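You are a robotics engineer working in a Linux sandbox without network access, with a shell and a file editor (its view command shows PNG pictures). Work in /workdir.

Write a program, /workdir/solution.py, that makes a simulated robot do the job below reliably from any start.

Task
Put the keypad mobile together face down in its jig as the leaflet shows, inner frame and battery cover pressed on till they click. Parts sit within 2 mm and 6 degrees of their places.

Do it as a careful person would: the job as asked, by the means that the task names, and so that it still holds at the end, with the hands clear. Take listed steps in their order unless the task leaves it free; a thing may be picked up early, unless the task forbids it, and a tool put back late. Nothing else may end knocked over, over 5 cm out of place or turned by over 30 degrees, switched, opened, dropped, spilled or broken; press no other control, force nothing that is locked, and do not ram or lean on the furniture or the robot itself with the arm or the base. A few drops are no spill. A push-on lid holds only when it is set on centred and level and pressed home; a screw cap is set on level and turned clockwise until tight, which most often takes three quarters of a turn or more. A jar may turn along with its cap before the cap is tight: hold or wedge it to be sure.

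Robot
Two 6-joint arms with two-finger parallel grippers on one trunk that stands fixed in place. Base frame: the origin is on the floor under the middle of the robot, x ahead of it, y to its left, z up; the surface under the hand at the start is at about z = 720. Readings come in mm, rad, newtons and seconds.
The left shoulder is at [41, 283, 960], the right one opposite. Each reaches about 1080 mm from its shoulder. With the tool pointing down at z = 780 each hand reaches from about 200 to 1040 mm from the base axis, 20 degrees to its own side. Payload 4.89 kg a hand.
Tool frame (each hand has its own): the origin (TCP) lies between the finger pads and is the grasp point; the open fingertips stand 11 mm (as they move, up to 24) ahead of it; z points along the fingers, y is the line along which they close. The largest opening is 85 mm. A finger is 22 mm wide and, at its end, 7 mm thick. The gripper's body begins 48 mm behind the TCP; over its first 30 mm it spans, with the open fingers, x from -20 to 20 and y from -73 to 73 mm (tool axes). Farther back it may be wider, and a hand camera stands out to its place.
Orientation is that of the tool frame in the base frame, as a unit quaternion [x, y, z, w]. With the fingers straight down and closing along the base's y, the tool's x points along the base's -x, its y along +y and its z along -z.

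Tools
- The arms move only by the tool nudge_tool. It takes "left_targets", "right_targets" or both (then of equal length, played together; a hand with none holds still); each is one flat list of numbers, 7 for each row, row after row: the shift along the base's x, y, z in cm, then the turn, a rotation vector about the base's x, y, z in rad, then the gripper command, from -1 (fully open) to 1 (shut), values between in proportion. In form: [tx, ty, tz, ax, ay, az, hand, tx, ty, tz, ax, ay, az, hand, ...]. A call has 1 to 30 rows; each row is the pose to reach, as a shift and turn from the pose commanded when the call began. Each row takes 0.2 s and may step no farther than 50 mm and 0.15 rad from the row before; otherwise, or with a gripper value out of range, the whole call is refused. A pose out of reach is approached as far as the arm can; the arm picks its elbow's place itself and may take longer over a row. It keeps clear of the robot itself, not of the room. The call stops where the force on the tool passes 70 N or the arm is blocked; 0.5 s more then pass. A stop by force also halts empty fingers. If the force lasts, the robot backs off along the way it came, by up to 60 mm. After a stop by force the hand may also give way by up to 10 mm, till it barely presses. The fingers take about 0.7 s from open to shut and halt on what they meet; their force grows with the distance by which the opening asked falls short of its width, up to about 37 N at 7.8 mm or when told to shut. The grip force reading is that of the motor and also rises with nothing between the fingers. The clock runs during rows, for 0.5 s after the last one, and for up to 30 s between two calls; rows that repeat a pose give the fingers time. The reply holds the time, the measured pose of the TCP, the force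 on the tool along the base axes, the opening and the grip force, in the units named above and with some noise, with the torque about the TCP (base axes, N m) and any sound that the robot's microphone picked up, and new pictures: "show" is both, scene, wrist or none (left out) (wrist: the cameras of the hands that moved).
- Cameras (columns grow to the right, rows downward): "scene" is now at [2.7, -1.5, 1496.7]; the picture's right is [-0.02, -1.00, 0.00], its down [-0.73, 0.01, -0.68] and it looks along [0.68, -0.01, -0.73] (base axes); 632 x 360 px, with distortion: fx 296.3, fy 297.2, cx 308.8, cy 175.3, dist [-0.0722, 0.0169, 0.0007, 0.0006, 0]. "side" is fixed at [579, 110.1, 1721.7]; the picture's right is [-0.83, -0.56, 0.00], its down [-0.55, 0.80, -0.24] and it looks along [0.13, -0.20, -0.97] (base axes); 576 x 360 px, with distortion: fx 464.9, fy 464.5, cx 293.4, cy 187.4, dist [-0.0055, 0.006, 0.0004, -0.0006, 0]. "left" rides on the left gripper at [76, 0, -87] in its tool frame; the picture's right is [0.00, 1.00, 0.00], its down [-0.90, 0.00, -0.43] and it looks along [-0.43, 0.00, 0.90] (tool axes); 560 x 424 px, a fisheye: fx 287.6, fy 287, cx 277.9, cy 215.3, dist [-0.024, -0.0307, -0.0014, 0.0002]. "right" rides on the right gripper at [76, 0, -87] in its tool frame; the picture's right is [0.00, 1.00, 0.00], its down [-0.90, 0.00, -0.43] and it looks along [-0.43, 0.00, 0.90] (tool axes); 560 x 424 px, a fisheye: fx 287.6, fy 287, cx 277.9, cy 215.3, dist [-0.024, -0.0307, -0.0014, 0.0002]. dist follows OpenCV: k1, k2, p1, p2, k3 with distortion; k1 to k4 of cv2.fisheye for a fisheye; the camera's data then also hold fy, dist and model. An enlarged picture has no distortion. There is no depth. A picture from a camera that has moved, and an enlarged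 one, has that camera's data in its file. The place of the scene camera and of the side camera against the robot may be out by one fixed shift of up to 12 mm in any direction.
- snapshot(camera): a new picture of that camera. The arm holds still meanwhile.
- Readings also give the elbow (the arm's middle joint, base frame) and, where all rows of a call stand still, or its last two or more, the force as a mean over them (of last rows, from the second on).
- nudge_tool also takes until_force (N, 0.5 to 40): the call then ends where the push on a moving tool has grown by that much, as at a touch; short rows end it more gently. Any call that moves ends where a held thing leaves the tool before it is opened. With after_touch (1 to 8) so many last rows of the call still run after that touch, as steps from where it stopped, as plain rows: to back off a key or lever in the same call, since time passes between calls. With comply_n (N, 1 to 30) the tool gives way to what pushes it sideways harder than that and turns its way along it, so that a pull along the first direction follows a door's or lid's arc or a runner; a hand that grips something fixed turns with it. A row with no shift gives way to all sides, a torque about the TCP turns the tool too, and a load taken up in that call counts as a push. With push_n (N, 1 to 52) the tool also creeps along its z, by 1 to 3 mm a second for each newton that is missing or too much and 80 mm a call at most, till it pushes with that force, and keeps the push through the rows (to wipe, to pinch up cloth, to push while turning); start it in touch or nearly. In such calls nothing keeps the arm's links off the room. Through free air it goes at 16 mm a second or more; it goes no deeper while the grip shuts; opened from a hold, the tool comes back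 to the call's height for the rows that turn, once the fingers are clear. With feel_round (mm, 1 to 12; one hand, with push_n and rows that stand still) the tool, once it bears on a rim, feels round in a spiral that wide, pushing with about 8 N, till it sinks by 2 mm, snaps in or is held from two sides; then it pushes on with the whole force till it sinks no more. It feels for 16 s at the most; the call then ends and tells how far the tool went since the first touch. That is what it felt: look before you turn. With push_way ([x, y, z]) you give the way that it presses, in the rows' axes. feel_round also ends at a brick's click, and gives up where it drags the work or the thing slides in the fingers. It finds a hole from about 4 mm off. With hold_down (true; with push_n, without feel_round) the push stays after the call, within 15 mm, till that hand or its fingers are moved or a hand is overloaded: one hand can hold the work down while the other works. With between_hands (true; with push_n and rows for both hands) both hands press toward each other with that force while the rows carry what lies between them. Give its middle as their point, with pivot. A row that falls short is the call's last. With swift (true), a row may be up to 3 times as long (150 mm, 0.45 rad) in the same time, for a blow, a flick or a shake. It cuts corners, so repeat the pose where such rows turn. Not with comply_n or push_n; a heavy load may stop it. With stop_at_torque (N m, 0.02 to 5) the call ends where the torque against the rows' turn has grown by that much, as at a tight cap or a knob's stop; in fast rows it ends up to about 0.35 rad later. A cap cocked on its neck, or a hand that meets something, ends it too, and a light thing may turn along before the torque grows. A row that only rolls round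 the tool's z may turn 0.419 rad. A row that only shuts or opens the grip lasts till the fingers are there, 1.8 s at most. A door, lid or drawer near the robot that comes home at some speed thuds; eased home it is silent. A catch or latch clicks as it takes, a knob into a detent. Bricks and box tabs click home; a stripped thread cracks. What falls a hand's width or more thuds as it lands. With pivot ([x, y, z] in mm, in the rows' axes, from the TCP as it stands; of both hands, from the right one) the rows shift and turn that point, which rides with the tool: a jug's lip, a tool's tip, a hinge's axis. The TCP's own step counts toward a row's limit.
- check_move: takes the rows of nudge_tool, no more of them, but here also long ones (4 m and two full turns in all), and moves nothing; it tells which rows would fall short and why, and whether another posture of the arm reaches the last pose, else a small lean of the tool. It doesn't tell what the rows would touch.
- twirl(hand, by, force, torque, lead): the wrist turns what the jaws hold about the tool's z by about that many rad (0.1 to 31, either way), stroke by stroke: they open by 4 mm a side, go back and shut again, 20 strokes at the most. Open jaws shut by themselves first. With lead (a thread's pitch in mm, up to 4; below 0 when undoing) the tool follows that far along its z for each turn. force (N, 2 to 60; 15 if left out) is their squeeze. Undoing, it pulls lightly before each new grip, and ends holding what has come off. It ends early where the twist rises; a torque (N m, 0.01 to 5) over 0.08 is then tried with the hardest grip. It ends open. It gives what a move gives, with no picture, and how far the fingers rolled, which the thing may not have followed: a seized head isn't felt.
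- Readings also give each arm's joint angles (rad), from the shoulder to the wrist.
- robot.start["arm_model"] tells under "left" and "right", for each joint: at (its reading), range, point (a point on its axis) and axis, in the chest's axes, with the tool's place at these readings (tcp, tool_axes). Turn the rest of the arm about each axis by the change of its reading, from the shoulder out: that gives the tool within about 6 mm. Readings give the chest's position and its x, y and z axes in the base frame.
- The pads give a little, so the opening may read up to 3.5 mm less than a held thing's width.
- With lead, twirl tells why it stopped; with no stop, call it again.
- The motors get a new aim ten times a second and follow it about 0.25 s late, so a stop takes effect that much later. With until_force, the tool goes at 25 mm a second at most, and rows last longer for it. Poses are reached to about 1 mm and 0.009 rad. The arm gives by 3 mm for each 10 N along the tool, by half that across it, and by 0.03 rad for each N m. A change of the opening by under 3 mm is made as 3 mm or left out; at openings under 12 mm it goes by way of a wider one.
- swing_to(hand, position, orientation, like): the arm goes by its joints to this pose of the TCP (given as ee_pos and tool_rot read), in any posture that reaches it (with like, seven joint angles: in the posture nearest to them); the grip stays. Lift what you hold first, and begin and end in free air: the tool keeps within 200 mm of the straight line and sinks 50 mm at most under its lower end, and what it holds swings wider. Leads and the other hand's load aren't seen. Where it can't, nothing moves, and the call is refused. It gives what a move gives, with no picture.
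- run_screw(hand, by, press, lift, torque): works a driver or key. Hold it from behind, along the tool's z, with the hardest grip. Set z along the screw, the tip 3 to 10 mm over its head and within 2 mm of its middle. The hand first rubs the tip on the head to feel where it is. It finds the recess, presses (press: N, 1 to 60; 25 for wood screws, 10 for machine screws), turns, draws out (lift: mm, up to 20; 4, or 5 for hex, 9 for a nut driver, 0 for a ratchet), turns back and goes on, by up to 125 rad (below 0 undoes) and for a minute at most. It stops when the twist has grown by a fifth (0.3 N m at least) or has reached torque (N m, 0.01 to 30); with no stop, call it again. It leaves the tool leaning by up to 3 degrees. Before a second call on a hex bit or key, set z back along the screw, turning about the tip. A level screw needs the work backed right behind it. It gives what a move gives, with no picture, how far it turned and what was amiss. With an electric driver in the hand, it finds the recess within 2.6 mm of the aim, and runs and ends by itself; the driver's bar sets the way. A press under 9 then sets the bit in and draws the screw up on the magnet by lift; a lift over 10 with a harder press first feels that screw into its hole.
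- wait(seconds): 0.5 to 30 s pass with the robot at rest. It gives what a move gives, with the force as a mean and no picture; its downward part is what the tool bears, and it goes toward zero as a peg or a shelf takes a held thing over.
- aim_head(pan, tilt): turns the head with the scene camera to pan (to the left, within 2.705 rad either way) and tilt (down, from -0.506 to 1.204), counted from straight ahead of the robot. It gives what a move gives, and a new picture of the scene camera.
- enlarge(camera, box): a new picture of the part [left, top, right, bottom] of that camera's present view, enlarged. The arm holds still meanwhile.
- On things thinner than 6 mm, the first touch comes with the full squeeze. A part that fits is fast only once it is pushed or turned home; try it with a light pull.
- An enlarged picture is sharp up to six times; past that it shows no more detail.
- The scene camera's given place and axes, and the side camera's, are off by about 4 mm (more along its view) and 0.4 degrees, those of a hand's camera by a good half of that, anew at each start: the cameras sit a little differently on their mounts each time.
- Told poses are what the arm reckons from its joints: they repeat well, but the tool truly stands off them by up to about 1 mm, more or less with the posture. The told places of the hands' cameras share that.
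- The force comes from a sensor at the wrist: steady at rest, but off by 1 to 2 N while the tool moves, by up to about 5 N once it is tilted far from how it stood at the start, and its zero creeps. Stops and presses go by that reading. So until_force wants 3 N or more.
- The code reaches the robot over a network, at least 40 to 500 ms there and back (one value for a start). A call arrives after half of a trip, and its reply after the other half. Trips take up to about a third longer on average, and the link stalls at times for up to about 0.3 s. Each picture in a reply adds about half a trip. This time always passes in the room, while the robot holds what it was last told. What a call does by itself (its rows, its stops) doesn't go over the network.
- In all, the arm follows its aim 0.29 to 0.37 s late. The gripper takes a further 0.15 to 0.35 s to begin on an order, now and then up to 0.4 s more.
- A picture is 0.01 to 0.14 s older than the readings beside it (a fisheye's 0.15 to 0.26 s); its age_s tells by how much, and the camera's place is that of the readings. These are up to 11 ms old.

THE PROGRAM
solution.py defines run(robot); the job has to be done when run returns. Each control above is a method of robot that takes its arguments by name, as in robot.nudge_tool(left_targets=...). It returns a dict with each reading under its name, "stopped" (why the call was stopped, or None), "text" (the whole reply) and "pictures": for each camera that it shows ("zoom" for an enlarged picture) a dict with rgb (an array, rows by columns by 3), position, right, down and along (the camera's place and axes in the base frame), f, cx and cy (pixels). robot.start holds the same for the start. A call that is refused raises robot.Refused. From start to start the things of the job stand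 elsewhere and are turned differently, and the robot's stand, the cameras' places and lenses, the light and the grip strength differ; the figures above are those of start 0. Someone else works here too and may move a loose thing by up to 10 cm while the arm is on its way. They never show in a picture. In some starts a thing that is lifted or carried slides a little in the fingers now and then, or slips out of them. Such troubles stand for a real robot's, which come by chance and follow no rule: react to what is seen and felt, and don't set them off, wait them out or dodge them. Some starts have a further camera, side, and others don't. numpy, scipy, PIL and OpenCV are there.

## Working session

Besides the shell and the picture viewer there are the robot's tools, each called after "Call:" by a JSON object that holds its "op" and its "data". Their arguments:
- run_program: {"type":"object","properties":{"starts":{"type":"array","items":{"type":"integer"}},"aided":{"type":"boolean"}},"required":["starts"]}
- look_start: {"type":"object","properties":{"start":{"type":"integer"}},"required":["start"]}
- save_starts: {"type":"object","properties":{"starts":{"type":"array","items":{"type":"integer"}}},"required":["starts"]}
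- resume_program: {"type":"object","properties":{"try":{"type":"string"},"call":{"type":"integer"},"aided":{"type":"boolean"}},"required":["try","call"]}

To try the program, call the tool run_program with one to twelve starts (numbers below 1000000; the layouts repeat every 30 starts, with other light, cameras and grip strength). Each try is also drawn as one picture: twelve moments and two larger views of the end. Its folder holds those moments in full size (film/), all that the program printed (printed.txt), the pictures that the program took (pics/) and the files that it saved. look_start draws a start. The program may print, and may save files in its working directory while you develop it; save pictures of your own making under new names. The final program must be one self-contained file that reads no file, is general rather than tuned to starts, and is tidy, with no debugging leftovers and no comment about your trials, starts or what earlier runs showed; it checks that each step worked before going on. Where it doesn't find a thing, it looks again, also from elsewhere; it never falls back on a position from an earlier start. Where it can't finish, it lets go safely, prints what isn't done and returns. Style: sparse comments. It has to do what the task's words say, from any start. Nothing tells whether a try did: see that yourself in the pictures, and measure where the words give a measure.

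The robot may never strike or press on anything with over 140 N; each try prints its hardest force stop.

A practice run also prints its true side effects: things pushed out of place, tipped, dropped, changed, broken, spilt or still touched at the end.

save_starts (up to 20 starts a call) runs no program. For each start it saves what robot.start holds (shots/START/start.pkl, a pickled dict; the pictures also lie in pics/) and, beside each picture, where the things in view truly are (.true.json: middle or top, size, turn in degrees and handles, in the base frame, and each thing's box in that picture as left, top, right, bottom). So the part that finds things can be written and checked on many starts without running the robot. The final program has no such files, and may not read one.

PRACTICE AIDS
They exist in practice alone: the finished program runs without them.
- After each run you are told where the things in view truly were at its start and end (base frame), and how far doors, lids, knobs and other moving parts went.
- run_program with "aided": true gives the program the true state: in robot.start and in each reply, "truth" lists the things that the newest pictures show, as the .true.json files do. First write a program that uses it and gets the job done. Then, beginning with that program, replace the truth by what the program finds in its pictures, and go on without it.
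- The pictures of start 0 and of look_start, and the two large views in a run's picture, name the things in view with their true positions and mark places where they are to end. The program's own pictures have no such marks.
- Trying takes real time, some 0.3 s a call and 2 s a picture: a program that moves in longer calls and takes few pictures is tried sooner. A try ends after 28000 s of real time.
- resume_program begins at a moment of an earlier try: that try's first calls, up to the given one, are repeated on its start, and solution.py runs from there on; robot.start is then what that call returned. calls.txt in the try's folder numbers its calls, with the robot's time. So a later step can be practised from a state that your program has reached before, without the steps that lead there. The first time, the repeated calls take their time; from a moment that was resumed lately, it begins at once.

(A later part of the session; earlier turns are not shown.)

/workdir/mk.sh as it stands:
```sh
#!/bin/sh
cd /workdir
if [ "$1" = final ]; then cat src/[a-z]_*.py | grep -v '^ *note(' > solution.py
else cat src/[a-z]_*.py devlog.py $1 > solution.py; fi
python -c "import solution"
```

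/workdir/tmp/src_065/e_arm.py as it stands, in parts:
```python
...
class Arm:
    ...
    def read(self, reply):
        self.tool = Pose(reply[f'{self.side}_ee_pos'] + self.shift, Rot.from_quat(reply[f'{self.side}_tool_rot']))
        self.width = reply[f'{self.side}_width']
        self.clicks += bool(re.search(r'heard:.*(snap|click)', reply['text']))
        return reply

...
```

View /workdir/runs/065_start21/film.png

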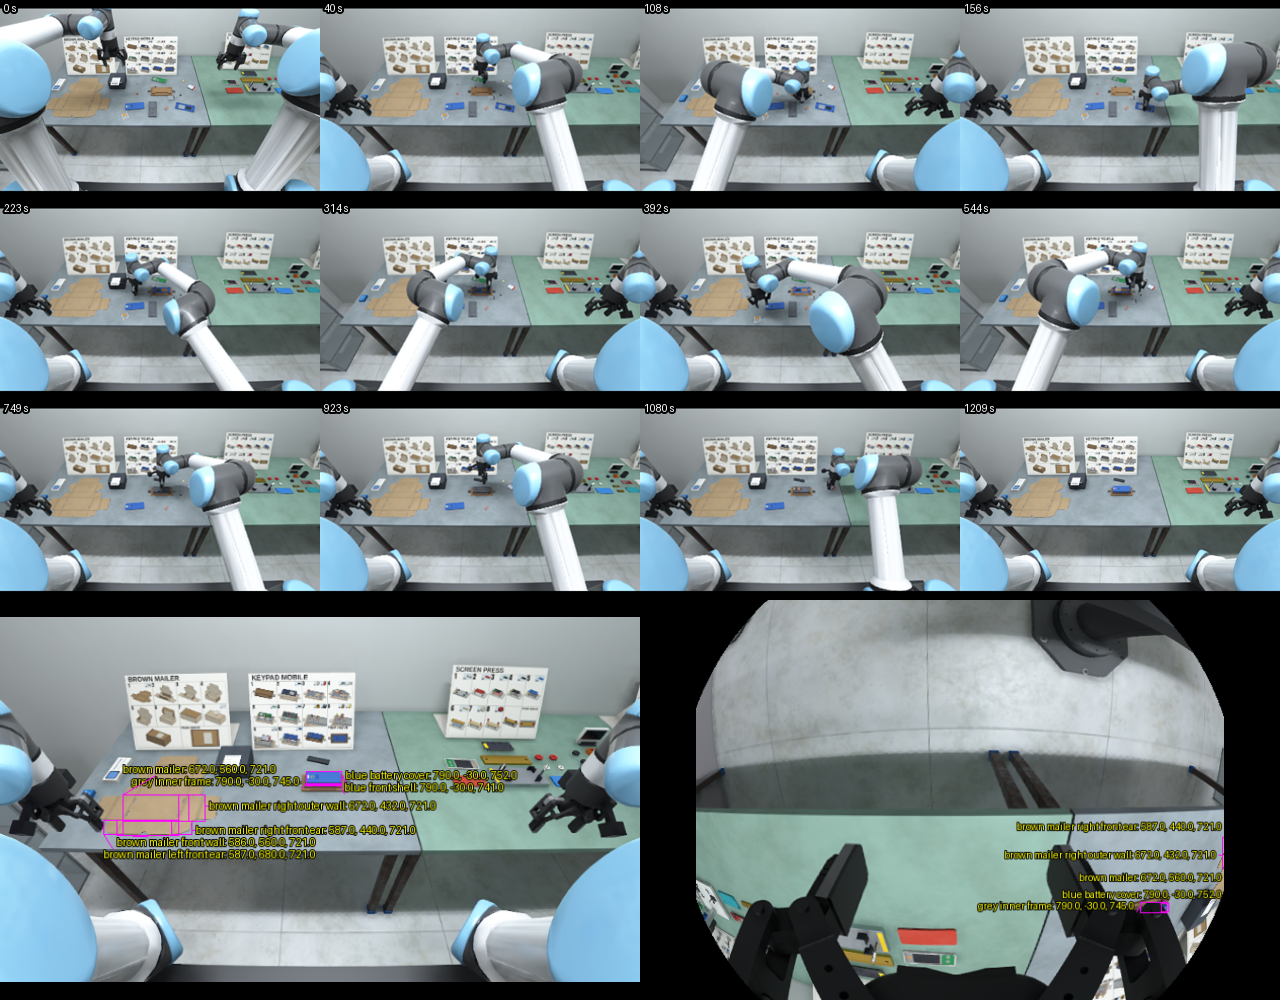

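```bash
cd /workdir; for s in 23 25; do grep -A14 "== front shell" runs/065_start$s/notes.txt | cut -c1-170; done; grep -A12 "== display" runs/065_start21/notes.txt | cut -c1-170; grep -A16 "== keypad" runs/065_start29/notes.txt | cut -c1-170;  grep -A12 "== charging socket" runs/065_start29/notes.txt | cut -c1-170; grep -A32 "== main board" runs/065_start29/notes.txt | cut -c1-170
```

```text
[47] == front shell
[54] plan 6.84 right True q 2 lean 0.00 shift 15.00 skew 0.00 awkward 0.00
[57]   spot#8 aim_at front shell [756.69 -41.1  720.41] y-82.4 t0.1 d [0.69 0.9  0.41] m 0.93
[62] gripped 48.30 h 2.39 floor 721.76 0
[63] TROUBLE the fingers missed the front shell
[63] plan 7.79 left True q 2 lean 0.00 shift 15.00 skew 0.00 awkward 0.00
[68]   spot#9 aim_at front shell [756.92 -41.05 720.29] y-82.8 t0.0 d [0.23 0.05 0.29] m 0.69
[73] gripped 48.10 h 2.81 floor 721.40 0
[74] TROUBLE the fingers missed the front shell
[74] plan 8.29 left True q 0 lean 0.00 shift -15.00 skew 0.00 awkward 0.00
[79]   spot#10 aim_at front shell [756.72 -41.25 720.45] y-82.9 t0.1 d [-0.2  -0.2   0.45] m 0.83
[84] gripped 48.10 h 2.34 floor 721.67 0
[85] TROUBLE the fingers missed the front shell
[85] dislodge 2.23 [-7.37 59.55  0.  ] ('left', array([  9.82, -79.39,  24.6 ]), np.float64(0.0))
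[91] shoved [-8.35 67.49  0.  ] [-9.07 67.5  -0.18] 719.80
[47] == front shell
[54] plan 10.79 left True q 2 lean 0.00 shift 30.00 skew 0.00 awkward 0.00
[58]   spot#8 aim_at front shell [758.57  67.15 720.52] y82.6 t0.1 d [-1.43 -0.85  0.52] m 0.92
[63] gripped 48.40 h 2.41 floor 721.94 0
[64] TROUBLE the fingers missed the front shell
[64] plan 12.79 left True q 0 lean 0.00 shift -30.00 skew 0.00 awkward 0.00
[69]   spot#9 aim_at front shell [758.16  66.3  720.31] y82.7 t0.1 d [-0.41 -0.85  0.31] m 0.79
[75] gripped 48.40 h 2.28 floor 722.18 0
[76] TROUBLE the fingers missed the front shell
[76] plan 14.86 right True q 2 lean -8.00 shift 15.00 skew 0.00 awkward 0.95
[81]   spot#10 aim_at front shell [758.26  66.63 720.42] y82.6 t0.0 d [0.1  0.33 0.42] m 0.87
[86] gripped 56.00 h 1.20 floor 721.25 0
[87]   spot#11 in_hand front shell [758.25  64.48 721.26] y82.5 t0.1 d [-0.04 -2.59  0.  ] m 0.52
[93]   spot#12 sight jig [839.55  69.51 720.01] y-90.0 t0.0 d [-0.42 -0.29  0.01] m 0.91
[95]   spot#13 in_hand front shell [839.79  68.   749.78] y-89.9 t0.3 d [-0.13 -2.2  -0.59] m 0.72
[163] == display
[170] plan 7.46 left True q 2 lean 0.00 shift 0.00 skew 0.00 awkward 0.00
[174]   spot#26 aim_at display [565.78 208.55 720.5 ] y27.5 t0.0 d [-1.14 -0.68  0.5 ] m 0.96
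[178] gripped 28.10 h 0.23 floor 719.95 0
[179] TROUBLE the fingers missed the display
[179] plan 8.41 right True q 2 lean 0.00 shift 0.00 skew 0.00 awkward 0.00
[185]   spot#27 aim_at display [558.94 218.42 720.  ] y97.5 t0.0 d [-6.84  9.87  0.  ] m 0.14
[185] TROUBLE the display is not where it was
[185] -- find display
[191]   spot#28 search display [540.82 256.39 720.52] y8.2 t0.3 d [-24.95  47.84   0.52] m 0.96
[191]   spot#29 search display/1 [540.75 256.44 720.12] y8.3 t0.3 d [-25.03  47.89   0.12] m 0.36
[198]   spot#30 locate display [540.78 255.92 721.57] y8.3 t0.7 d [-0.05 -0.47  1.05] m 0.95
[198]   spot#31 locate display [540.91 255.82 719.89] y8.3 t1.1 d [ 0.08 -0.58 -0.63] m 1.00
[247] == keypad
[255] plan 38.00 left False q 0 lean -10.00 shift 0.00 skew 0.00 awkward 0.00
[259]   spot#93 aim_at keypad [953.26  67.1  720.06] y-30.3 t0.0 d [0.18 0.95 0.06] m 1.00
[264] gripped 38.40 h 0.60 floor 720.09 0
[271] plan 3.59 right True q 0 lean 0.00 shift 0.00 skew 0.00 awkward 0.00
[276]   spot#94 aim_at keypad [779.61 -91.2  720.25] y-90.1 t0.1 d [-0.35 -0.63  0.25] m 0.93
[280] gripped 32.50 h 1.47 floor 720.63 0
[281] TROUBLE the fingers missed the keypad
[281] plan 4.89 right True q 2 lean 0.00 shift 0.00 skew 0.00 awkward 0.00
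[286]   spot#95 aim_at keypad [779.75 -91.36 720.  ] y-90.5 t0.0 d [ 0.14 -0.16 -0.  ] m 0.05
[286] TROUBLE the keypad is not where it was
[286] -- find keypad
[294] silhouette keypad [945.48  54.93 741.84] y151.1 t35.6 0.34
[302]   spot#96 locate keypad [945.48  54.93 741.84] y151.1 t35.6 d [0. 0. 0.] m 0.00
[302]   spot#97 locate keypad [940.8   75.65 753.5 ] y-177.5 t35.8 d [-4.67 20.73 11.66] m 0.04
[302]   spot#98 locate keypad [934.81  69.11 768.4 ] y-177.5 t35.8 d [0. 0. 0.] m 0.00
[302]   spot#99 locate keypad [933.32  69.79 768.33] y175.3 t35.9 d [-1.49  0.68 -0.07] m 0.03
[122] == charging socket
[130] plan 96.19 right True q 0 lean 0.00 shift -7.50 skew 0.00 awkward 92.95
[133]   spot#20 aim_at charging socket [ 909.4 -167.6  720. ] y82.6 t0.0 d [-0.6  1.4 -0. ] m 0.99
[136] TROUBLE the fingers are held up beside the charging socket
[136] plan 100.94 right True q 2 lean 0.00 shift 7.50 skew 0.00 awkward 92.95
[141]   spot#21 aim_at charging socket [ 909.73 -168.19  720.08] y82.7 t0.0 d [ 0.33 -0.59  0.08] m 0.94
[144] TROUBLE the fingers are held up beside the charging socket
[144] plan 108.19 right True q 0 lean 0.00 shift -7.50 skew 0.00 awkward 92.95
[149]   spot#22 aim_at charging socket [ 909.41 -167.86  719.99] y82.5 t0.0 d [-0.32  0.32 -0.01] m 1.00
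[152] TROUBLE the fingers are held up beside the charging socket
[152] dislodge 11.24 [ -0.03 -40.     0.  ] None
[158] dragged [ -0.03 -40.     0.  ] [  0.4  -39.66   0.1 ] 725.18
[159] -- find charging socket
[344] == main board
[351] plan 91.06 left True q 2 lean 46.00 shift 30.00 skew 16.00 awkward 0.00
[356]   spot#134 aim_at main board [1000.16  -65.3   728.15] y-76.6 t0.0 d [2.16 0.7  0.15] m 0.91
[366] gripped 46.50 h -4.02 floor 720.56 0
[367]   spot#135 in_hand main board [1002.5   -64.15  728.97] y-71.6 t4.0 d [2.56 1.05 0.42] m 0.98
[372]   spot#136 sight jig [890.31 -79.73 720.28] y-90.4 t0.0 d [0.35 0.84 0.28] m 0.90
[372]   guide [-0.    0.23 -0.01] y0.1 t0.0 0.82
[374]   spot#137 in_hand main board [891.56 -78.29 767.04] y-86.8 t3.3 d [ 1.74  1.3  -1.23] m 0.95
[374] slid [-1.31  1.74 -1.22] y3.3 t3.4
[376]   spot#138 in_hand main board [889.68 -79.85 767.82] y-90.1 t0.1 d [-0.15 -0.04  0.17] m 0.95
[376] slid [ 0.04 -0.15  0.17] y-0.0 t0.1
[379] proud main board [ 0.76 -0.07  3.42]
[380] rubbed main board [ 0.56 -0.07  3.32]
[381] eased [ 0.76 -0.07  3.42]
[390] first 1.65
[394]   spot#139 sight jig [889.74 -80.68 720.33] y-90.1 t0.0 d [-0.22 -0.11  0.33] m 1.00
[394]   guide [ 0.36 -0.19  0.18] y0.0 t0.0 0.93
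[394]   spot#140 check main board [892.26 -81.14 744.65] y-89.9 t0.2 d [ 2.7  -0.1  -0.11] m 0.81
[394] sits main board [0.1  2.7  1.34] y0.1 t0.2 high 1.45 m 0.81
[397] first 1.67
[401]   spot#141 sight jig [889.71 -80.53 720.38] y-90.1 t0.0 d [-0.24  0.04  0.38] m 0.96
[401]   guide [0.34 0.05 0.11] y0.1 t0.0 0.91
[401]   spot#142 check main board [892.19 -81.12 745.02] y-90.0 t0.6 d [ 2.44 -0.26  0.16] m 0.90
[401] sits main board [0.26 2.44 1.73] y0.0 t0.5 high 1.57 m 0.90
[406] first 1.68
[411]   spot#143 sight jig [889.83 -80.41 720.36] y-90.1 t0.0 d [-0.13  0.16  0.36] m 0.94
[411]   guide [0.01 0.39 0.11] y-0.0 t0.0 0.78
[411]   spot#144 check main board [892.7  -81.09 745.01] y-90.0 t0.4 d [ 2.49 -0.68  0.16] m 0.86
[411] sits main board [0.67 2.49 1.74] y0.1 t0.4 high 1.58 m 0.86
[411] TROUBLE the main board does not sit in its place
[411] -- find main board
[416] silhouette main board [894.07 -71.07 742.8 ] y-86.9 t0.1 0.89
[423]   spot#145 locate main board [892.73 -81.3  743.88] y-90.0 t3.8 d [ -1.34 -10.24   1.08] m 0.98
```

```bash
cd /workdir; python3 - <<'E'
import glob,re,collections,numpy as np
D=collections.defaultdict(list)
for d in sorted(glob.glob('runs/051_start*')+glob.glob('runs/06[245]_start*')):
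    try: L=open(d+'/notes.txt').read().split('\n')
    except: continue
    part=None; first=True
    for i,l in enumerate(L):
        if '== ' in l: part=l.split('== ')[1]; first=True
        if ' plan ' in l: pl=l.split()
        if 'gripped' in l and first and part!='main board':
            w=l.split(); first=False
            D[part].append((float(w[4]),float(w[6])-720,'missed' in L[i+1],d[5:],float(w[2])))
for p,v in D.items():
    h=np.array([x[0] for x in v]); print(p,len(v),'h pct',np.percentile(h,[5,50,95]).round(2),'miss',[(x[3],x[0],round(x[1],2),x[4]) for x in v if x[2]])
E
```

```text
front shell 47 h pct [0.61 1.02 1.24] miss [('065_start23', 2.39, 1.76, 48.3), ('065_start25', 2.41, 1.94, 48.4)]
earpiece 47 h pct [0.55 1.24 1.68] miss [('051_start37', 1.22, 0.34, 9.9)]
charging socket 45 h pct [0.12 0.92 1.17] miss []
display 44 h pct [0.41 0.73 1.04] miss [('065_start21', 0.23, -0.05, 28.1)]
keypad 44 h pct [0.26 2.42 2.99] miss [('062_start73', -0.05, -0.27, 32.3)]
inner frame 33 h pct [1.52 1.85 2.27] miss []
camera 33 h pct [0.09 0.99 1.35] miss []
vibration motor 32 h pct [0.22 0.92 1.59] miss []
torch lamp 30 h pct [0.13 1.4  1.78] miss []
ringer 28 h pct [0.33 1.27 1.92] miss []
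battery 28 h pct [0.4  1.48 1.9 ] miss []
battery cover 28 h pct [1.59 1.86 2.13] miss []
```

```bash
cd /workdir; ./mk.sh final; wc -l solution.py; grep -l "Traceback" runs/0[4-6]*/printed.txt | tail; grep -il "refus" runs/0[4-6]*/printed.txt | tail -3; python3 - <<'E'
import ast,collections
src=open('solution.py').read(); t=ast.parse(src)
for f in ast.walk(t):
    if isinstance(f,(ast.FunctionDef,)):
        st={n.id for n in ast.walk(f) if isinstance(n,ast.Name) and isinstance(n.ctx,ast.Store)}|{a.arg for a in f.args.args}
        ld={n.id for n in ast.walk(f) if isinstance(n,ast.Name) and isinstance(n.ctx,ast.Load)}
        u=st-ld-{'_','self'}
        if u: print('unused in',f.name,u)
names=collections.Counter(n.id for n in ast.walk(t) if isinstance(n,ast.Name) and isinstance(n.ctx,ast.Load))
attrs=collections.Counter(n.attr for n in ast.walk(t) if isinstance(n,ast.Attribute) and isinstance(n.ctx,ast.Load))
for n in ast.walk(t):
    if isinstance(n,(ast.FunctionDef,ast.ClassDef)) and not n.name.startswith('__') and not names[n.name] and not attrs[n.name]: print('unused def',n.name)
    if isinstance(n,ast.Attribute) and isinstance(n.ctx,ast.Store) and not attrs[n.attr]: print('unused attr',n.attr)
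    if isinstance(n,(ast.Import,ast.ImportFrom)):
        for a in n.names:
            if not names[a.asname or a.name]: print('unused import',a.name)
for n in t.body:
    if isinstance(n,ast.Assign):
        for x in ast.walk(n.targets[0]):
            if isinstance(x,ast.Name) and not names[x.id]: print('unused const',x.id)
print([(i+1,len(l)) for i,l in enumerate(src.split('\n')) if len(l)>124])
E
grep -n "#" solution.py; grep -n "note\|open(\|pickle\|truth" solution.py
```

```text
1754 solution.py
runs/043_start15/printed.txt
runs/047_start14/printed.txt
unused in roll {'match'}
unused def run
[(207, 127), (506, 128), (927, 125), (934, 135), (935, 125), (975, 127), (1230, 128), (1682, 129)]
98:# ---------------------------------------------------------------- shapes
212:# ---------------------------------------------------------------- vision
277:        # Colours are richer from near by.
393:    # The place comes from the plain grey levels, which blur shifts to neither side.
526:        # Shadows darken too.
572:# ---------------------------------------------------------------- the things
606:# Every thing has x towards the phone's foot and z = 0 at its underside.
658:# ---------------------------------------------------------------- the arms
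841:# ---------------------------------------------------------------- the bench
1006:# ---------------------------------------------------------------- grasps
1036:        # Jaws that stop just short of the thin board's width can't flip it if they ride over its edge.
1095:    # The thin board comes off a bare top only in the corners of the pads.
1106:# ---------------------------------------------------------------- looking round
1311:# ---------------------------------------------------------------- the job
1532:        # Fingers that open while they bear down would drag the shell along.
1588:        # Fingertips on top of a large or sloping part slide off it sooner than they move it.
1586:        """Pushes or draws a part to a better place, and notes that in `tried`."""
```

```bash
cd /workdir; cat src/b_shapes.py src/c_vision.py
```

```text
# ---------------------------------------------------------------- shapes

COLOURS = dict(
    table=(128, 140, 152), blue=(62, 95, 168), black=(48, 51, 56), dark=(62, 66, 74), grey=(96, 104, 116),
    pale=(143, 149, 162), silver=(172, 175, 183), white=(210, 214, 218), red=(182, 74, 70),
    gold=(190, 172, 115), brass=(170, 148, 85), amber=(205, 138, 55), orange=(182, 123, 92),
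    yellow=(203, 193, 100), green=(50, 124, 80), navy=(38, 48, 86), brown=(150, 112, 78))


def tone(rgb):
    """Brightness and two colour axes, in which a change of light is a mere offset."""
    r, g, b = np.moveaxis(np.log(np.asarray(rgb, np.float32) + 14), -1, 0)
    return np.stack([(r + g + b) / 3, 0.9 * (r - b), 1.2 * (g - (r + b) / 2)], -1)


class Patch:
    """A level rectangle with round corners; `foot` is the lower end of its side walls."""

    def __init__(self, colour, z, lx, ly=None, r=0.0, x=0.0, y=0.0, foot=None, weight=1.0):
        self.colour, self.z, self.foot, self.weight = colour, z, foot, weight
        self.mid = np.array([x, y], float)
        self.r = lx / 2 if ly is None else max(r, 0.01)
        self.core = np.array([lx, ly or lx]) / 2 - self.r

    def distance(self, xy):
        d = np.abs(xy - self.mid) - self.core
        return np.linalg.norm(np.maximum(d, 0), axis=-1) + np.minimum(d.max(-1), 0) - self.r

    def rim(self, gap):
        points, normals = [], []
        for k, sign in enumerate([(1, 1), (-1, 1), (-1, -1), (1, -1)]):
            corner = self.mid + self.core * sign
            n = int(round(self.r * np.pi / 2 / min(gap, 0.6 * self.r + 0.5)))
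            for a in (k + (np.arange(n) + 0.5) / max(n, 1)) * np.pi / 2:
                normals.append(np.array([np.cos(a), np.sin(a)]))
                points.append(corner + self.r * normals[-1])
            out = np.array([np.cos((k + 1) * np.pi / 2), np.sin((k + 1) * np.pi / 2)])
            length = 2 * self.core[k % 2]
            n = int(round(length / gap))
            for t in (np.arange(n) + 0.5) / max(n, 1) * length:
                normals.append(out)
                points.append(corner + self.r * out + t * np.array([-out[1], out[0]]))
        return np.array(points), np.array(normals)


class Shape:
    """The edges and colours of a thing seen from above; later patches cover earlier ones.

    `blocks` (x from, x to, y from, y to, height) make up its bulk and are mirrored in x and y.
    """

    def __init__(self, patches, period=2 * np.pi, blocks=()):
        self.patches, self.period = patches, period
        body = patches[0]
        self.size = 2 * (body.core + body.r)
        self.top = body.z
        self.height = max([patch.z for patch in patches] + [block[4] for block in blocks])
        self.blocks = blocks or [(0, self.size[0] / 2, 0, self.size[1] / 2, self.height)]
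        gap = np.clip(self.size.sum() / 70, 0.6, 2.0)
        rows = []
        for k, patch in enumerate(patches):
            xy, out = patch.rim(gap)
            inner, outer = self.cover(xy - 0.3 * out), self.cover(xy + 0.3 * out)
            for q, n, i, o in zip(xy, out, inner, outer):
                if i != k or o > k or not patch.weight:
                    continue
                step = tone(COLOURS[patches[o].colour if o >= 0 else 'table']) - tone(COLOURS[patch.colour])
                heights = [patch.z] if patch.foot is None else [patch.z, patch.foot] if step.any() else []
                rows += [[*q, z, *n, 0, *step, patch.weight, o < 0, foot, k] for foot, z in enumerate(heights)]
        rows = np.array(rows)
        self.points, self.normals, self.steps = rows[:, :3], rows[:, 3:6], rows[:, 6:9]
        self.weights, self.outer, self.foot = rows[:, 9], rows[:, 10] > 0, rows[:, 11] > 0
        self.patch = rows[:, 12].astype(int)
        self.faint = ~self.steps.any(1)
        xy = np.array(list(product(np.linspace(-0.43, 0.43, 12), repeat=2))) * self.size
        xy = xy[np.all([np.abs(patch.distance(xy)) > 0.5 for patch in patches], 0) & (self.cover(xy) >= 0)]
        self.face = np.c_[xy, [patches[k].z for k in self.cover(xy)]]
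        self.tones = tone([COLOURS[patches[k].colour] for k in self.cover(xy)])

    def cover(self, xy):
        index = np.full(len(xy), -1)
        for k, patch in enumerate(self.patches):
            index[patch.distance(xy) < 0] = k
        return index

    def fallen(self, back):
        """The thing on its back and, where it is small enough to stay so, on its sides."""
        body, (length, width) = self.patches[0], self.size
        back = Shape(back or [Patch(body.colour, self.top, length, width, body.r, foot=0)], min(self.period, np.pi))
        if not body.core.any():
            slices = [Patch(body.colour, body.r * (1 + h), self.top, width * np.sqrt(1 - h * h), foot=body.r * (1 - h))
                      for h in np.linspace(0, 0.95, 9)]
            sides = [[Patch(body.colour, 1.5 * body.r, self.top, width, weight=0)] + slices]
        else:
            sides = [[Patch(body.colour, high, self.top, wide, foot=0)]
                     for high, wide in sorted({(length, width), (width, length)}) if high < 21]
        return [back] + [Shape(side, np.pi) for side in sides]

    def outline(self, pose, z):
        """Points round the thing at a height over its underside, with their normals."""
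        xy, normals = self.patches[0].rim(1.5)
        return pose.apply(np.c_[xy, np.full(len(xy), z)]), pose.r.apply(np.c_[normals, np.zeros(len(xy))])

    def box(self, pose, margin=0.0):
        half = self.size / 2 + margin
        return Box(pose, [*-half, 0], [*half, self.height])

    def solids(self, pose, margin):
        def spans(near, far):
            return [(near - margin, far + margin), (-far - margin, margin - near)] if near else [(-far - margin, far + margin)]

        return [Box(pose, [x[0], y[0], -5], [x[1], y[1], z])
                for x0, x1, y0, y1, z in self.blocks for x in spans(x0, x1) for y in spans(y0, y1)]

# ---------------------------------------------------------------- vision

class View:
    """One picture with its camera. `covers` are boxes that stand in the way."""

    def __init__(self, picture, covers=()):
        self.rgb = picture.get('rgb')
        axes = np.array([picture['right'], picture['down'], picture['along']], float).T
        self.pose = self.told = Pose(picture['position'], Rot.from_matrix(axes))
        self.focal = np.array([picture['f'], picture.get('fy', picture['f'])])
        self.centre = np.array([picture['cx'], picture['cy']])
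        self.model, self.dist = picture.get('model'), picture.get('dist')
        self.covers = list(covers)

    def past(self, covers):
        view = copy(self)
        view.covers = self.covers + covers
        return view

    def project(self, points, pose=None):
        x, y, z = (pose or self.pose).inv().apply(points).T
        z = np.maximum(z, 1e-3)
        a, b, k = x / z, y / z, self.dist
        r2 = a * a + b * b + 1e-12
        if self.model == 'fisheye':
            t = np.arctan(np.sqrt(r2))
            m = t * (1 + k[0] * t**2 + k[1] * t**4 + k[2] * t**6 + k[3] * t**8) / np.sqrt(r2)
            a, b = a * m, b * m
        elif k is not None:
            m = 1 + k[0] * r2 + k[1] * r2**2 + k[4] * r2**3
            a, b = (a * m + 2 * k[2] * a * b + k[3] * (r2 + 2 * a * a),
                    b * m + 2 * k[3] * a * b + k[2] * (r2 + 2 * b * b))
        return self.centre + self.focal * np.stack([a, b], -1)

    def sees(self, points, pixels, margin=3):
        height, width = self.rgb.shape[:2]
        ok = (pixels > margin).all(1) & (pixels < [width - 1 - margin, height - 1 - margin]).all(1)
        if self.model == 'fisheye':
            ok &= np.linalg.norm(pixels - self.centre, axis=1) < 0.9 * self.focal[0]
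        for cover in self.covers:
            ok[ok] = ~cover.hides(self.pose.p, points[ok])
        return ok

    def detail(self, point):
        """Pixels to the millimetre at a point."""
        return self.focal[0] / max((self.pose.inv().apply(point))[2], 1)

    def sample(self, pixels, blur=0.0):
        rgb = self.rgb.astype(np.float32)
        if blur > 0.3:
            rgb = cv2.GaussianBlur(rgb, (0, 0), blur)
        pixels = np.clip(pixels, -10, 10000).astype(np.float32)
        return cv2.remap(rgb, pixels[..., 0], pixels[..., 1], cv2.INTER_LINEAR, borderMode=cv2.BORDER_REPLICATE)

    def tones(self, points):
        pixels = self.project(points)
        return tone(self.sample(pixels[None]))[0], self.sees(points, pixels)

    def likeness(self, shape, pose):
        """How well the colours at a place suit a shape, in the light that the table round it shows."""
        face, seen = self.tones(pose.apply(shape.face))
        ring, clear = self.tones(pose.apply((shape.points + 10 * shape.normals)[shape.outer]))
        if seen.mean() < 0.3 or not clear.any():
            return 0.0
        off = (face - shape.tones)[seen] - np.median(ring[clear], 0) + tone(COLOURS['table'])
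        # Colours are richer from near by.
        hue = (shape.tones[seen] - tone(COLOURS['table'])) * [0, 1, 1]
        off -= hue * np.clip((off * hue).sum(1) / ((hue**2).sum(1) + 1e-6), 0, 0.7)[:, None]
        return float(np.exp(-0.5 * ((off / [0.45, 0.3, 0.2])**2).sum(1)).mean())


class Plan:
    """Views redrawn as a map of the plane z = 0 of `pose`, with the colour edges in it."""

    def __init__(self, views, pose, half, scale):
        self.pose, self.scale = pose, scale
        self.half = np.ceil(np.array(half) * scale).astype(int)
        ys, xs = np.mgrid[-self.half[1]:self.half[1] + 1, -self.half[0]:self.half[0] + 1] / scale
        points = pose.apply(np.stack([xs, ys, 0 * xs], -1).reshape(-1, 3))
        self.rgb = np.zeros(xs.shape + (3,), np.float32)
        slope = np.zeros(xs.shape + (2, 3), np.float32)
        depth = np.zeros(xs.shape, np.float32)
        for view in views:
            pixels = view.project(points)
            seen = view.sees(points, pixels, 1).reshape(xs.shape)
            if not seen.any():
                continue
            inside = cv2.distanceTransform(seen.astype(np.uint8), cv2.DIST_C, 3)
            rgb = view.sample(pixels.reshape(xs.shape + (2,)), 0.4 * view.detail(points[seen.ravel()].mean(0)) / scale)
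            smooth = tone(cv2.GaussianBlur(rgb, (0, 0), 0.9))
            use = (inside > depth) & (inside > 2)
            self.rgb[use], depth[use] = rgb[use], inside[use]
            slope[use] = np.stack(np.gradient(smooth, axis=(1, 0)), 2)[use]
        self.seen = depth > 0
        self.contrast = np.sqrt((slope**2).sum((2, 3)))
        unit = slope / np.hypot(self.contrast, 0.03)[:, :, None, None]
        gx, gy = unit[:, :, 0], unit[:, :, 1]
        self.layers = [np.dstack([gx, (gx**2 - gy**2).sum(-1)]), np.dstack([gy, 2 * (gx * gy).sum(-1)])]

    def points(self, rows, columns):
        xy = (np.stack([columns, rows], -1) - self.half) / self.scale
        return self.pose.apply(np.c_[xy, np.zeros(len(xy))])

    def search(self, shape, yaws, allowed=None, count=1, apart=None, signed=False):
        """The best places of a shape whose top lies in the plane, as (score, pose), best first."""
        use = ~shape.foot & (np.abs(shape.points[:, 2] - shape.top) < 4)
        weights = shape.weights[use] / shape.weights[use].sum()
        steps = shape.steps[use] / (np.linalg.norm(shape.steps[use], axis=1, keepdims=True) + 1e-6)
        plain = np.where(shape.outer[use], 0.4 if signed else 1.0, shape.faint[use])
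        reach = int(np.linalg.norm(shape.points[:, :2], axis=1).max() * self.scale) + 2
        if allowed is None:
            allowed = np.ones(self.seen.shape, bool)
        rows, columns = np.nonzero(allowed)
        if not len(rows):
            return []
        top, left, bottom, right = rows.min(), columns.min(), rows.max() + 1, columns.max() + 1
        layers = [np.pad(a, ((reach, reach), (reach, reach), (0, 0)))[top:bottom + 2 * reach, left:right + 2 * reach]
                  for a in self.layers]
        best = np.full((bottom - top, right - left), -1, np.float32)
        best_yaw = np.zeros_like(best)
        for yaw in yaws:
            spot = np.rint(turn(yaw).apply(shape.points[use])[:, :2] * self.scale).astype(int) + reach
            nx, ny, _ = turn(yaw).apply(shape.normals[use]).T
            score = 0
            for layer, n, twice in zip(layers, (nx, ny), (nx**2 - ny**2, 2 * nx * ny)):
                kernel = np.zeros((2 * reach + 1, 2 * reach + 1, 4), np.float32)
                np.add.at(kernel, (spot[:, 1], spot[:, 0]),
                          np.c_[steps * (n * (1 - plain))[:, None], twice * plain] * weights[:, None])
                score = score + cv2.matchTemplate(layer, kernel, cv2.TM_CCORR)
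            best_yaw[score > best] = yaw
            best = np.maximum(best, score)
        best[~allowed[top:bottom, left:right]] = -1
        found = []
        for _ in range(count):
            row, column = np.unravel_index(best.argmax(), best.shape)
            if best[row, column] <= 0:
                break
            r = self.pose.r * turn(best_yaw[row, column])
            at = self.points([row + top], [column + left])[0]
            found.append((float(best[row, column]), Pose(at - r.apply(UP) * shape.top, r)))
            cv2.circle(best, (int(column), int(row)), int((apart or shape.size.min() * 0.6) * self.scale) + 1, -1, -1)
        return found


def yaw_range(shape, scale, spread=np.pi):
    step = min(2.0 / (np.linalg.norm(shape.size) / 2 * scale), 0.25)
    spread = min(spread, shape.period / 2)
    return np.linspace(-spread, spread, 2 * int(np.ceil(spread / step)) + 1) if spread > 0.01 else [0.0]


def find_edges(shape, view, pose, span):
    """Looks for each edge of the shape across its expected place, `span` mm to either side."""
    points, normals = pose.apply(shape.points), pose.r.apply(shape.normals)
    ray = view.pose.p - points
    facing = (ray * normals).sum(1) / np.linalg.norm(ray, axis=1)
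    walled = np.array([p.foot is not None for p in shape.patches])[shape.patch]
    crease = walled & ~shape.foot & (facing > 0)
    pixels = view.project(points)
    shown = ~shape.faint & (~shape.foot | (facing > 0)) & (~crease | (facing > 0.15))
    index = np.nonzero(shown & view.sees(points, pixels, 5))[0]
    if not len(index):
        return index, np.zeros((0, 2)), np.zeros((0, 2)), np.zeros(0)
    points, normals, pixels, crease = points[index], normals[index], pixels[index], crease[index]
    along = view.project(points + 0.1 * np.cross(pose.r.apply(UP), normals)) - pixels
    along /= np.linalg.norm(along, axis=1, keepdims=True)
    across = along[:, ::-1] * [1, -1]
    across *= np.sign(((view.project(points + 0.1 * normals) - pixels) * across).sum(1))[:, None]
    span = max(span * view.detail(pose.p), 1.5)
    offsets = np.arange(-np.ceil(span) - 3, np.ceil(span) + 3.1, 0.5)
    line = pixels[:, None] + offsets[:, None] * across[:, None]
    strips = view.sample(np.concatenate([line + k * along[:, None] for k in range(-2, 3)]))
    profile = strips.reshape((5,) + line.shape[:2] + (3,)).mean(0)
    slope = 2 * gaussian_filter1d(tone(profile), 1.8, axis=1, order=1)
    steps = np.where(crease[:, None], [-1.0, 0, 0], shape.steps[index])
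    steps /= np.linalg.norm(steps, axis=1, keepdims=True) + 1e-6
    free = shape.outer[index] & ~crease
    response = np.where(free[:, None], np.linalg.norm(slope * [0.7, 1.3, 1.3], axis=2), (slope * steps[:, None]).sum(2))
    peaks = (response >= np.roll(response, 1, 1)) & (response >= np.roll(response, -1, 1)) & (np.abs(offsets) <= span)
    rank = np.where(peaks, np.sqrt(np.maximum(response, 0)) * np.exp(-0.5 * (offsets / span)**2), 0)
    rows, at = np.arange(len(index)), rank.argmax(1)
    strength = np.where(rank.max(1) > 0, response[rows, at], 0)
    # The place comes from the plain grey levels, which blur shifts to neither side.
    plain = gaussian_filter1d(profile, 1.8, axis=1, order=1)
    plain = (plain * plain[rows, at][:, None]).sum(2)
    at = np.clip(at, 4, len(offsets) - 5)
    for _ in range(3):
        at = at + (plain[rows, at + 1] > plain[rows, at]) - (plain[rows, at - 1] > plain[rows, at])
    a, b, c = plain[rows, at - 1], plain[rows, at], plain[rows, at + 1]
    offset = offsets[at] + 0.5 * np.clip(0.5 * (a - c) / np.minimum(a - 2 * b + c, -1e-9), -1, 1)
    weight = shape.weights[index] * np.where(crease, 0.25, 1) * np.clip(strength / 0.02 - 0.4, 0, 1)
    return index, pixels + offset[:, None] * across, across, weight


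def marks(shape, view, pose, span=0.5):
    """The share of the pattern on a shape's face that shows; a plain face has none."""
    index, _, _, weight = find_edges(shape, view, pose, span)
    inner = ~shape.outer[index]
    return weight[inner].sum() / (shape.weights[index][inner].sum() + 1e-6)


def nudged(pose, change):
    return pose @ Pose(change[:3], Rot.from_rotvec(change[3:6]))


def fit(shape, views, guess, slack, spans=(1.5, 0.7, 0.3, 0.2), mount=None):
    """Fits a shape's pose to the edges in the views.

    `slack` is the doubt about the guess in x, y, z and the three turns. With `mount`, six more
    values are fitted: how the camera truly sits. Returns the pose, the share of the edges in
    view that were found, the share in view, and the mount.
    """
    slack = np.array(slack, float)
    x = np.zeros(len(slack))

    def misses(x, edges):
        pose = nudged(guess, x)
        return np.concatenate([
            ((view.project(pose.apply(shape.points[index]), mount and view.told @ nudged(mount, x[6:])) - at)
             * across).sum(1) / view.detail(pose.p) for view, (index, at, across, _) in edges])

    for span in spans:
        if mount:
            for view in views:
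                view.pose = view.told @ nudged(mount, x[6:])
        edges = [(view, find_edges(shape, view, nudged(guess, x), span)) for view in views]
        edges = [e for e in edges if len(e[1][0])]
        if sum(len(e[1][0]) for e in edges) < 12:
            return guess, 0.0, 0.0, mount
        weight = np.concatenate([e[1][3] for e in edges])
        pixel = 1 / np.mean([view.detail(guess.p) for view, _ in edges])
        width = max(span / 4, 0.4 * pixel)
        tiny = 1e-3 * slack
        miss = misses(x, edges)
        slopes = np.stack([(misses(x + d, edges) - miss) / d.sum() for d in np.diag(tiny)], 1)
        change = np.zeros(len(x))
        for soft in (2, 1.5, 1, 1, 1):
            left = miss + slopes @ change
            w = weight / (1 + (left / (soft * width))**2)**2 / (3 * width)**2
            change = -np.linalg.solve(slopes.T @ (slopes * w[:, None]) + np.diag(slack**-2.0),
                                      slopes.T @ (w * miss) + x / slack**2)
        x = x + change
    index = np.concatenate([e[1][0] for e in edges])
    good = (np.abs(misses(x, edges)) < max(0.25, 1.2 * pixel)) & (weight > 0)
    support = (shape.weights[index] * good).sum() / shape.weights[index].sum()
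    in_view = shape.weights[np.unique(index[~shape.foot[index]])].sum() / shape.weights[~shape.foot & ~shape.faint].sum()
    return nudged(guess, x), support, in_view, mount and nudged(mount, x[6:])


def spot(shape, view, near, reach, spread=np.pi, rise=0.3, tilt=0.003, odds=lambda pose: 1):
    """Finds a shape in one view, within `reach` of a pose along its x and y and turned by up to
    `spread`. Returns its pose and how well it matches."""
    reach, tilt = np.broadcast_to(reach, 2), np.broadcast_to(tilt, 2)
    scale = min(3.0, 110 / shape.size.max(), 150 / reach.max())
    plan = Plan([view], near @ Pose(shape.top * UP), reach + np.linalg.norm(shape.size) / 2, scale)
    cells = np.dstack(np.indices(plan.seen.shape)[::-1])
    allowed = (np.abs(cells - plan.half) <= reach * scale).all(2)
    wide = reach.min() > 30
    found = plan.search(shape, yaw_range(shape, scale, spread), allowed, 6 if wide else 3, None if wide else 1.0, wide)
    guesses = [pose for _, pose in found]
    if spread > 3 and shape.period > 4:
        guesses += [pose.turned(np.pi) for pose in guesses[:2]]
    slack = [*np.minimum(reach, 3), rise, *tilt, min(spread, shape.period / 2, 0.1)]
    spans = [span for span in (4, 2.5) if span * scale < 3 or rise > 1.5] + [1.5, 0.7, 0.4, 0.3]
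    best = near, 0.0
    for guess in [near] + guesses:
        pose, support, in_view, _ = fit(shape, [view], guess, slack, spans)
        match = support * min(1, in_view / 0.25) * odds(pose)
        if match > best[1] + 0.03:
            best = pose, match
    return best


def crossing(views, points):
    """Where the lines of sight through these points meet."""
    rays = [point - view.pose.p for view, point in zip(views, points)]
    across = [np.eye(3) - np.outer(ray, ray) / (ray @ ray) for ray in rays]
    return np.linalg.solve(sum(across), sum(a @ point for a, point in zip(across, points)))


def locate(shape, views, near):
    """The full pose of a shape from two views, and how well it matches."""
    top, guesses = shape.top * UP, [near]
    for reach in (22, 4):
        found = [spot(shape, view, guesses[-1], reach, np.pi, 2.0, 0.15) for view in views]
        middle = crossing(views, [pose.apply(top) for pose, _ in found])
        guesses += [Pose(middle - pose.r.apply(top), pose.r) for pose, _ in sorted(found, key=lambda f: f[1])]
    slack = [2, 2, 3, 0.2, 0.2, min(0.1, shape.period)]
    fits = [fit(shape, views, guess, slack, (2.5, 1.5, 0.7, 0.5, 0.4)) for guess in guesses]
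    return max(((pose, support * min(1, in_view / 0.25)) for pose, support, in_view, _ in fits), key=lambda f: f[1])


def calibrate(views, jig):
    """How a camera sits on its hand, from views of the jig with the wrist turned."""
    poses, matches = zip(*[spot(JIG, view, jig, 20, 0.1, 3.0) for view in views])
    rows = np.vstack([np.c_[np.eye(3), -view.told.r.as_matrix()] for view in views] + [np.c_[np.zeros((3, 3)), np.eye(3) / 20]])
    x = np.linalg.lstsq(rows, np.concatenate([pose.p for pose in poses] + [np.zeros(3)]), rcond=None)[0]
    jig, support, _, mount = fit(JIG, views, Pose(x[:3], poses[np.argmax(matches)].r),
                                 [3, 3, 3, 0.002, 0.002, 0.02, 2, 2, 2, 0.003, 0.003, 0.003],
                                 (2.5, 1.5, 1, 0.7, 0.5), Pose(x[3:]))
    return jig, mount, support


class Change:
    """Where a view differs from an earlier one from the same place. `boxes` are the things known to be there."""

    def __init__(self, before, after, plane, boxes):
        self.view, size = after, after.rgb.shape[1::-1]
        corners = plane.apply(list(product((-100, 100), (-60, 60), [0])))
        warp = cv2.getPerspectiveTransform(*(np.float32(view.project(corners)) for view in (before, after)))
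        old = cv2.warpPerspective(before.rgb, warp, size, borderMode=cv2.BORDER_REPLICATE)
        old, new = (tone(cv2.GaussianBlur(rgb, (0, 0), 1)) for rgb in (old, after.rgb))
        new -= np.median(new - old, (0, 1))
        play = disc(0.7 * after.detail(plane.p))
        off = new - np.clip(new, cv2.erode(old, play), cv2.dilate(old, play))
        # Shadows darken too.
        off[..., 0] *= np.where(off[..., 0] < 0, 0.4, 1)
        self.map = np.clip(np.linalg.norm(off / [0.1, 0.12, 0.08], axis=2) - 0.5, 0, 1)
        self.floor = np.full(self.map.shape, TABLE, np.float32)
        for top in sorted((box.corners()[1::2] for box in boxes), key=lambda top: top[0, 2]):
            pixels = np.clip(after.project(top), -5000, 5000).astype(np.int32)
            cv2.fillConvexPoly(self.floor, cv2.convexHull(pixels), top[0, 2])

    def at(self, points):
        """1 where a point would show in a changed spot, less where it is hidden, least where nothing has changed."""
        pixels = np.rint(self.view.project(points.reshape(-1, 3))).astype(int)
        column, row = np.clip(pixels, 0, np.array(self.map.shape[::-1]) - 1).T.reshape((2,) + points.shape[:-1])
        return np.where(points[..., 2] > self.floor[row, column] - 2, 1.2 * self.map[row, column] - 0.2, -0.1)


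def explains(shape, changes, middles, turns):
    """How well the outline of a shape's box covers the changes, for many poses of its middle at once."""
    size, score = np.array([*shape.size, shape.height]), 0
    grid = np.array(list(product(np.linspace(-0.42, 0.42, 6), np.linspace(-0.42, 0.42, 6), (-0.5, 0.5))))
    points = np.vstack([np.roll(grid, k, 1) for k in range(3)])
    areas = np.trunc(2 * points) * size.prod() / size / 36
    points = middles[:, None] + (points * size) @ turns.inv().as_matrix()
    for change in changes:
        ray = change.view.pose.p - middles
        ray = turns.inv().apply(ray / np.linalg.norm(ray, axis=1, keepdims=True))
        score = score + (np.maximum(ray @ areas.T, 0) * change.at(points)).sum(1)
    return score / len(changes) / (size.prod() / size.min())


def silhouette(shape, changes, region):
    """The pose in a region in which a shape best explains the changes, and how well."""
    rng = np.random.default_rng(0)
    places = region.pose.apply(rng.uniform(region.low, region.high, (200000, 3)))
    likely = np.maximum(np.mean([change.at(places) for change in changes], 0), 0.001)**3
    middles = rng.choice(places, 3000, p=likely / likely.sum())
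    turns = Rot.from_euler('zxy', rng.uniform(-1, 1, (3000, 3)) * [np.pi, 1, 1])
    for step in np.geomspace(1, 0.06, 20):
        tilts = np.arccos(np.clip(turns.apply(UP)[:, 2], -1, 1))
        scores = explains(shape, changes, middles, turns) - 0.06 * tilts
        kept = np.argsort(-scores)[np.arange(500) % 50]
        jitter = step * rng.normal(size=(500, 6)) * (np.arange(500) >= 50)[:, None]
        middles = middles[kept] + jitter[:, :3] * (1.5 + shape.size.max() / 20)
        turns = Rot.from_rotvec(jitter[:, 3:] * 0.3) * turns[kept]
    return Pose(middles[0], turns[0]) @ Pose(-shape.height / 2 * UP), scores.max()
```

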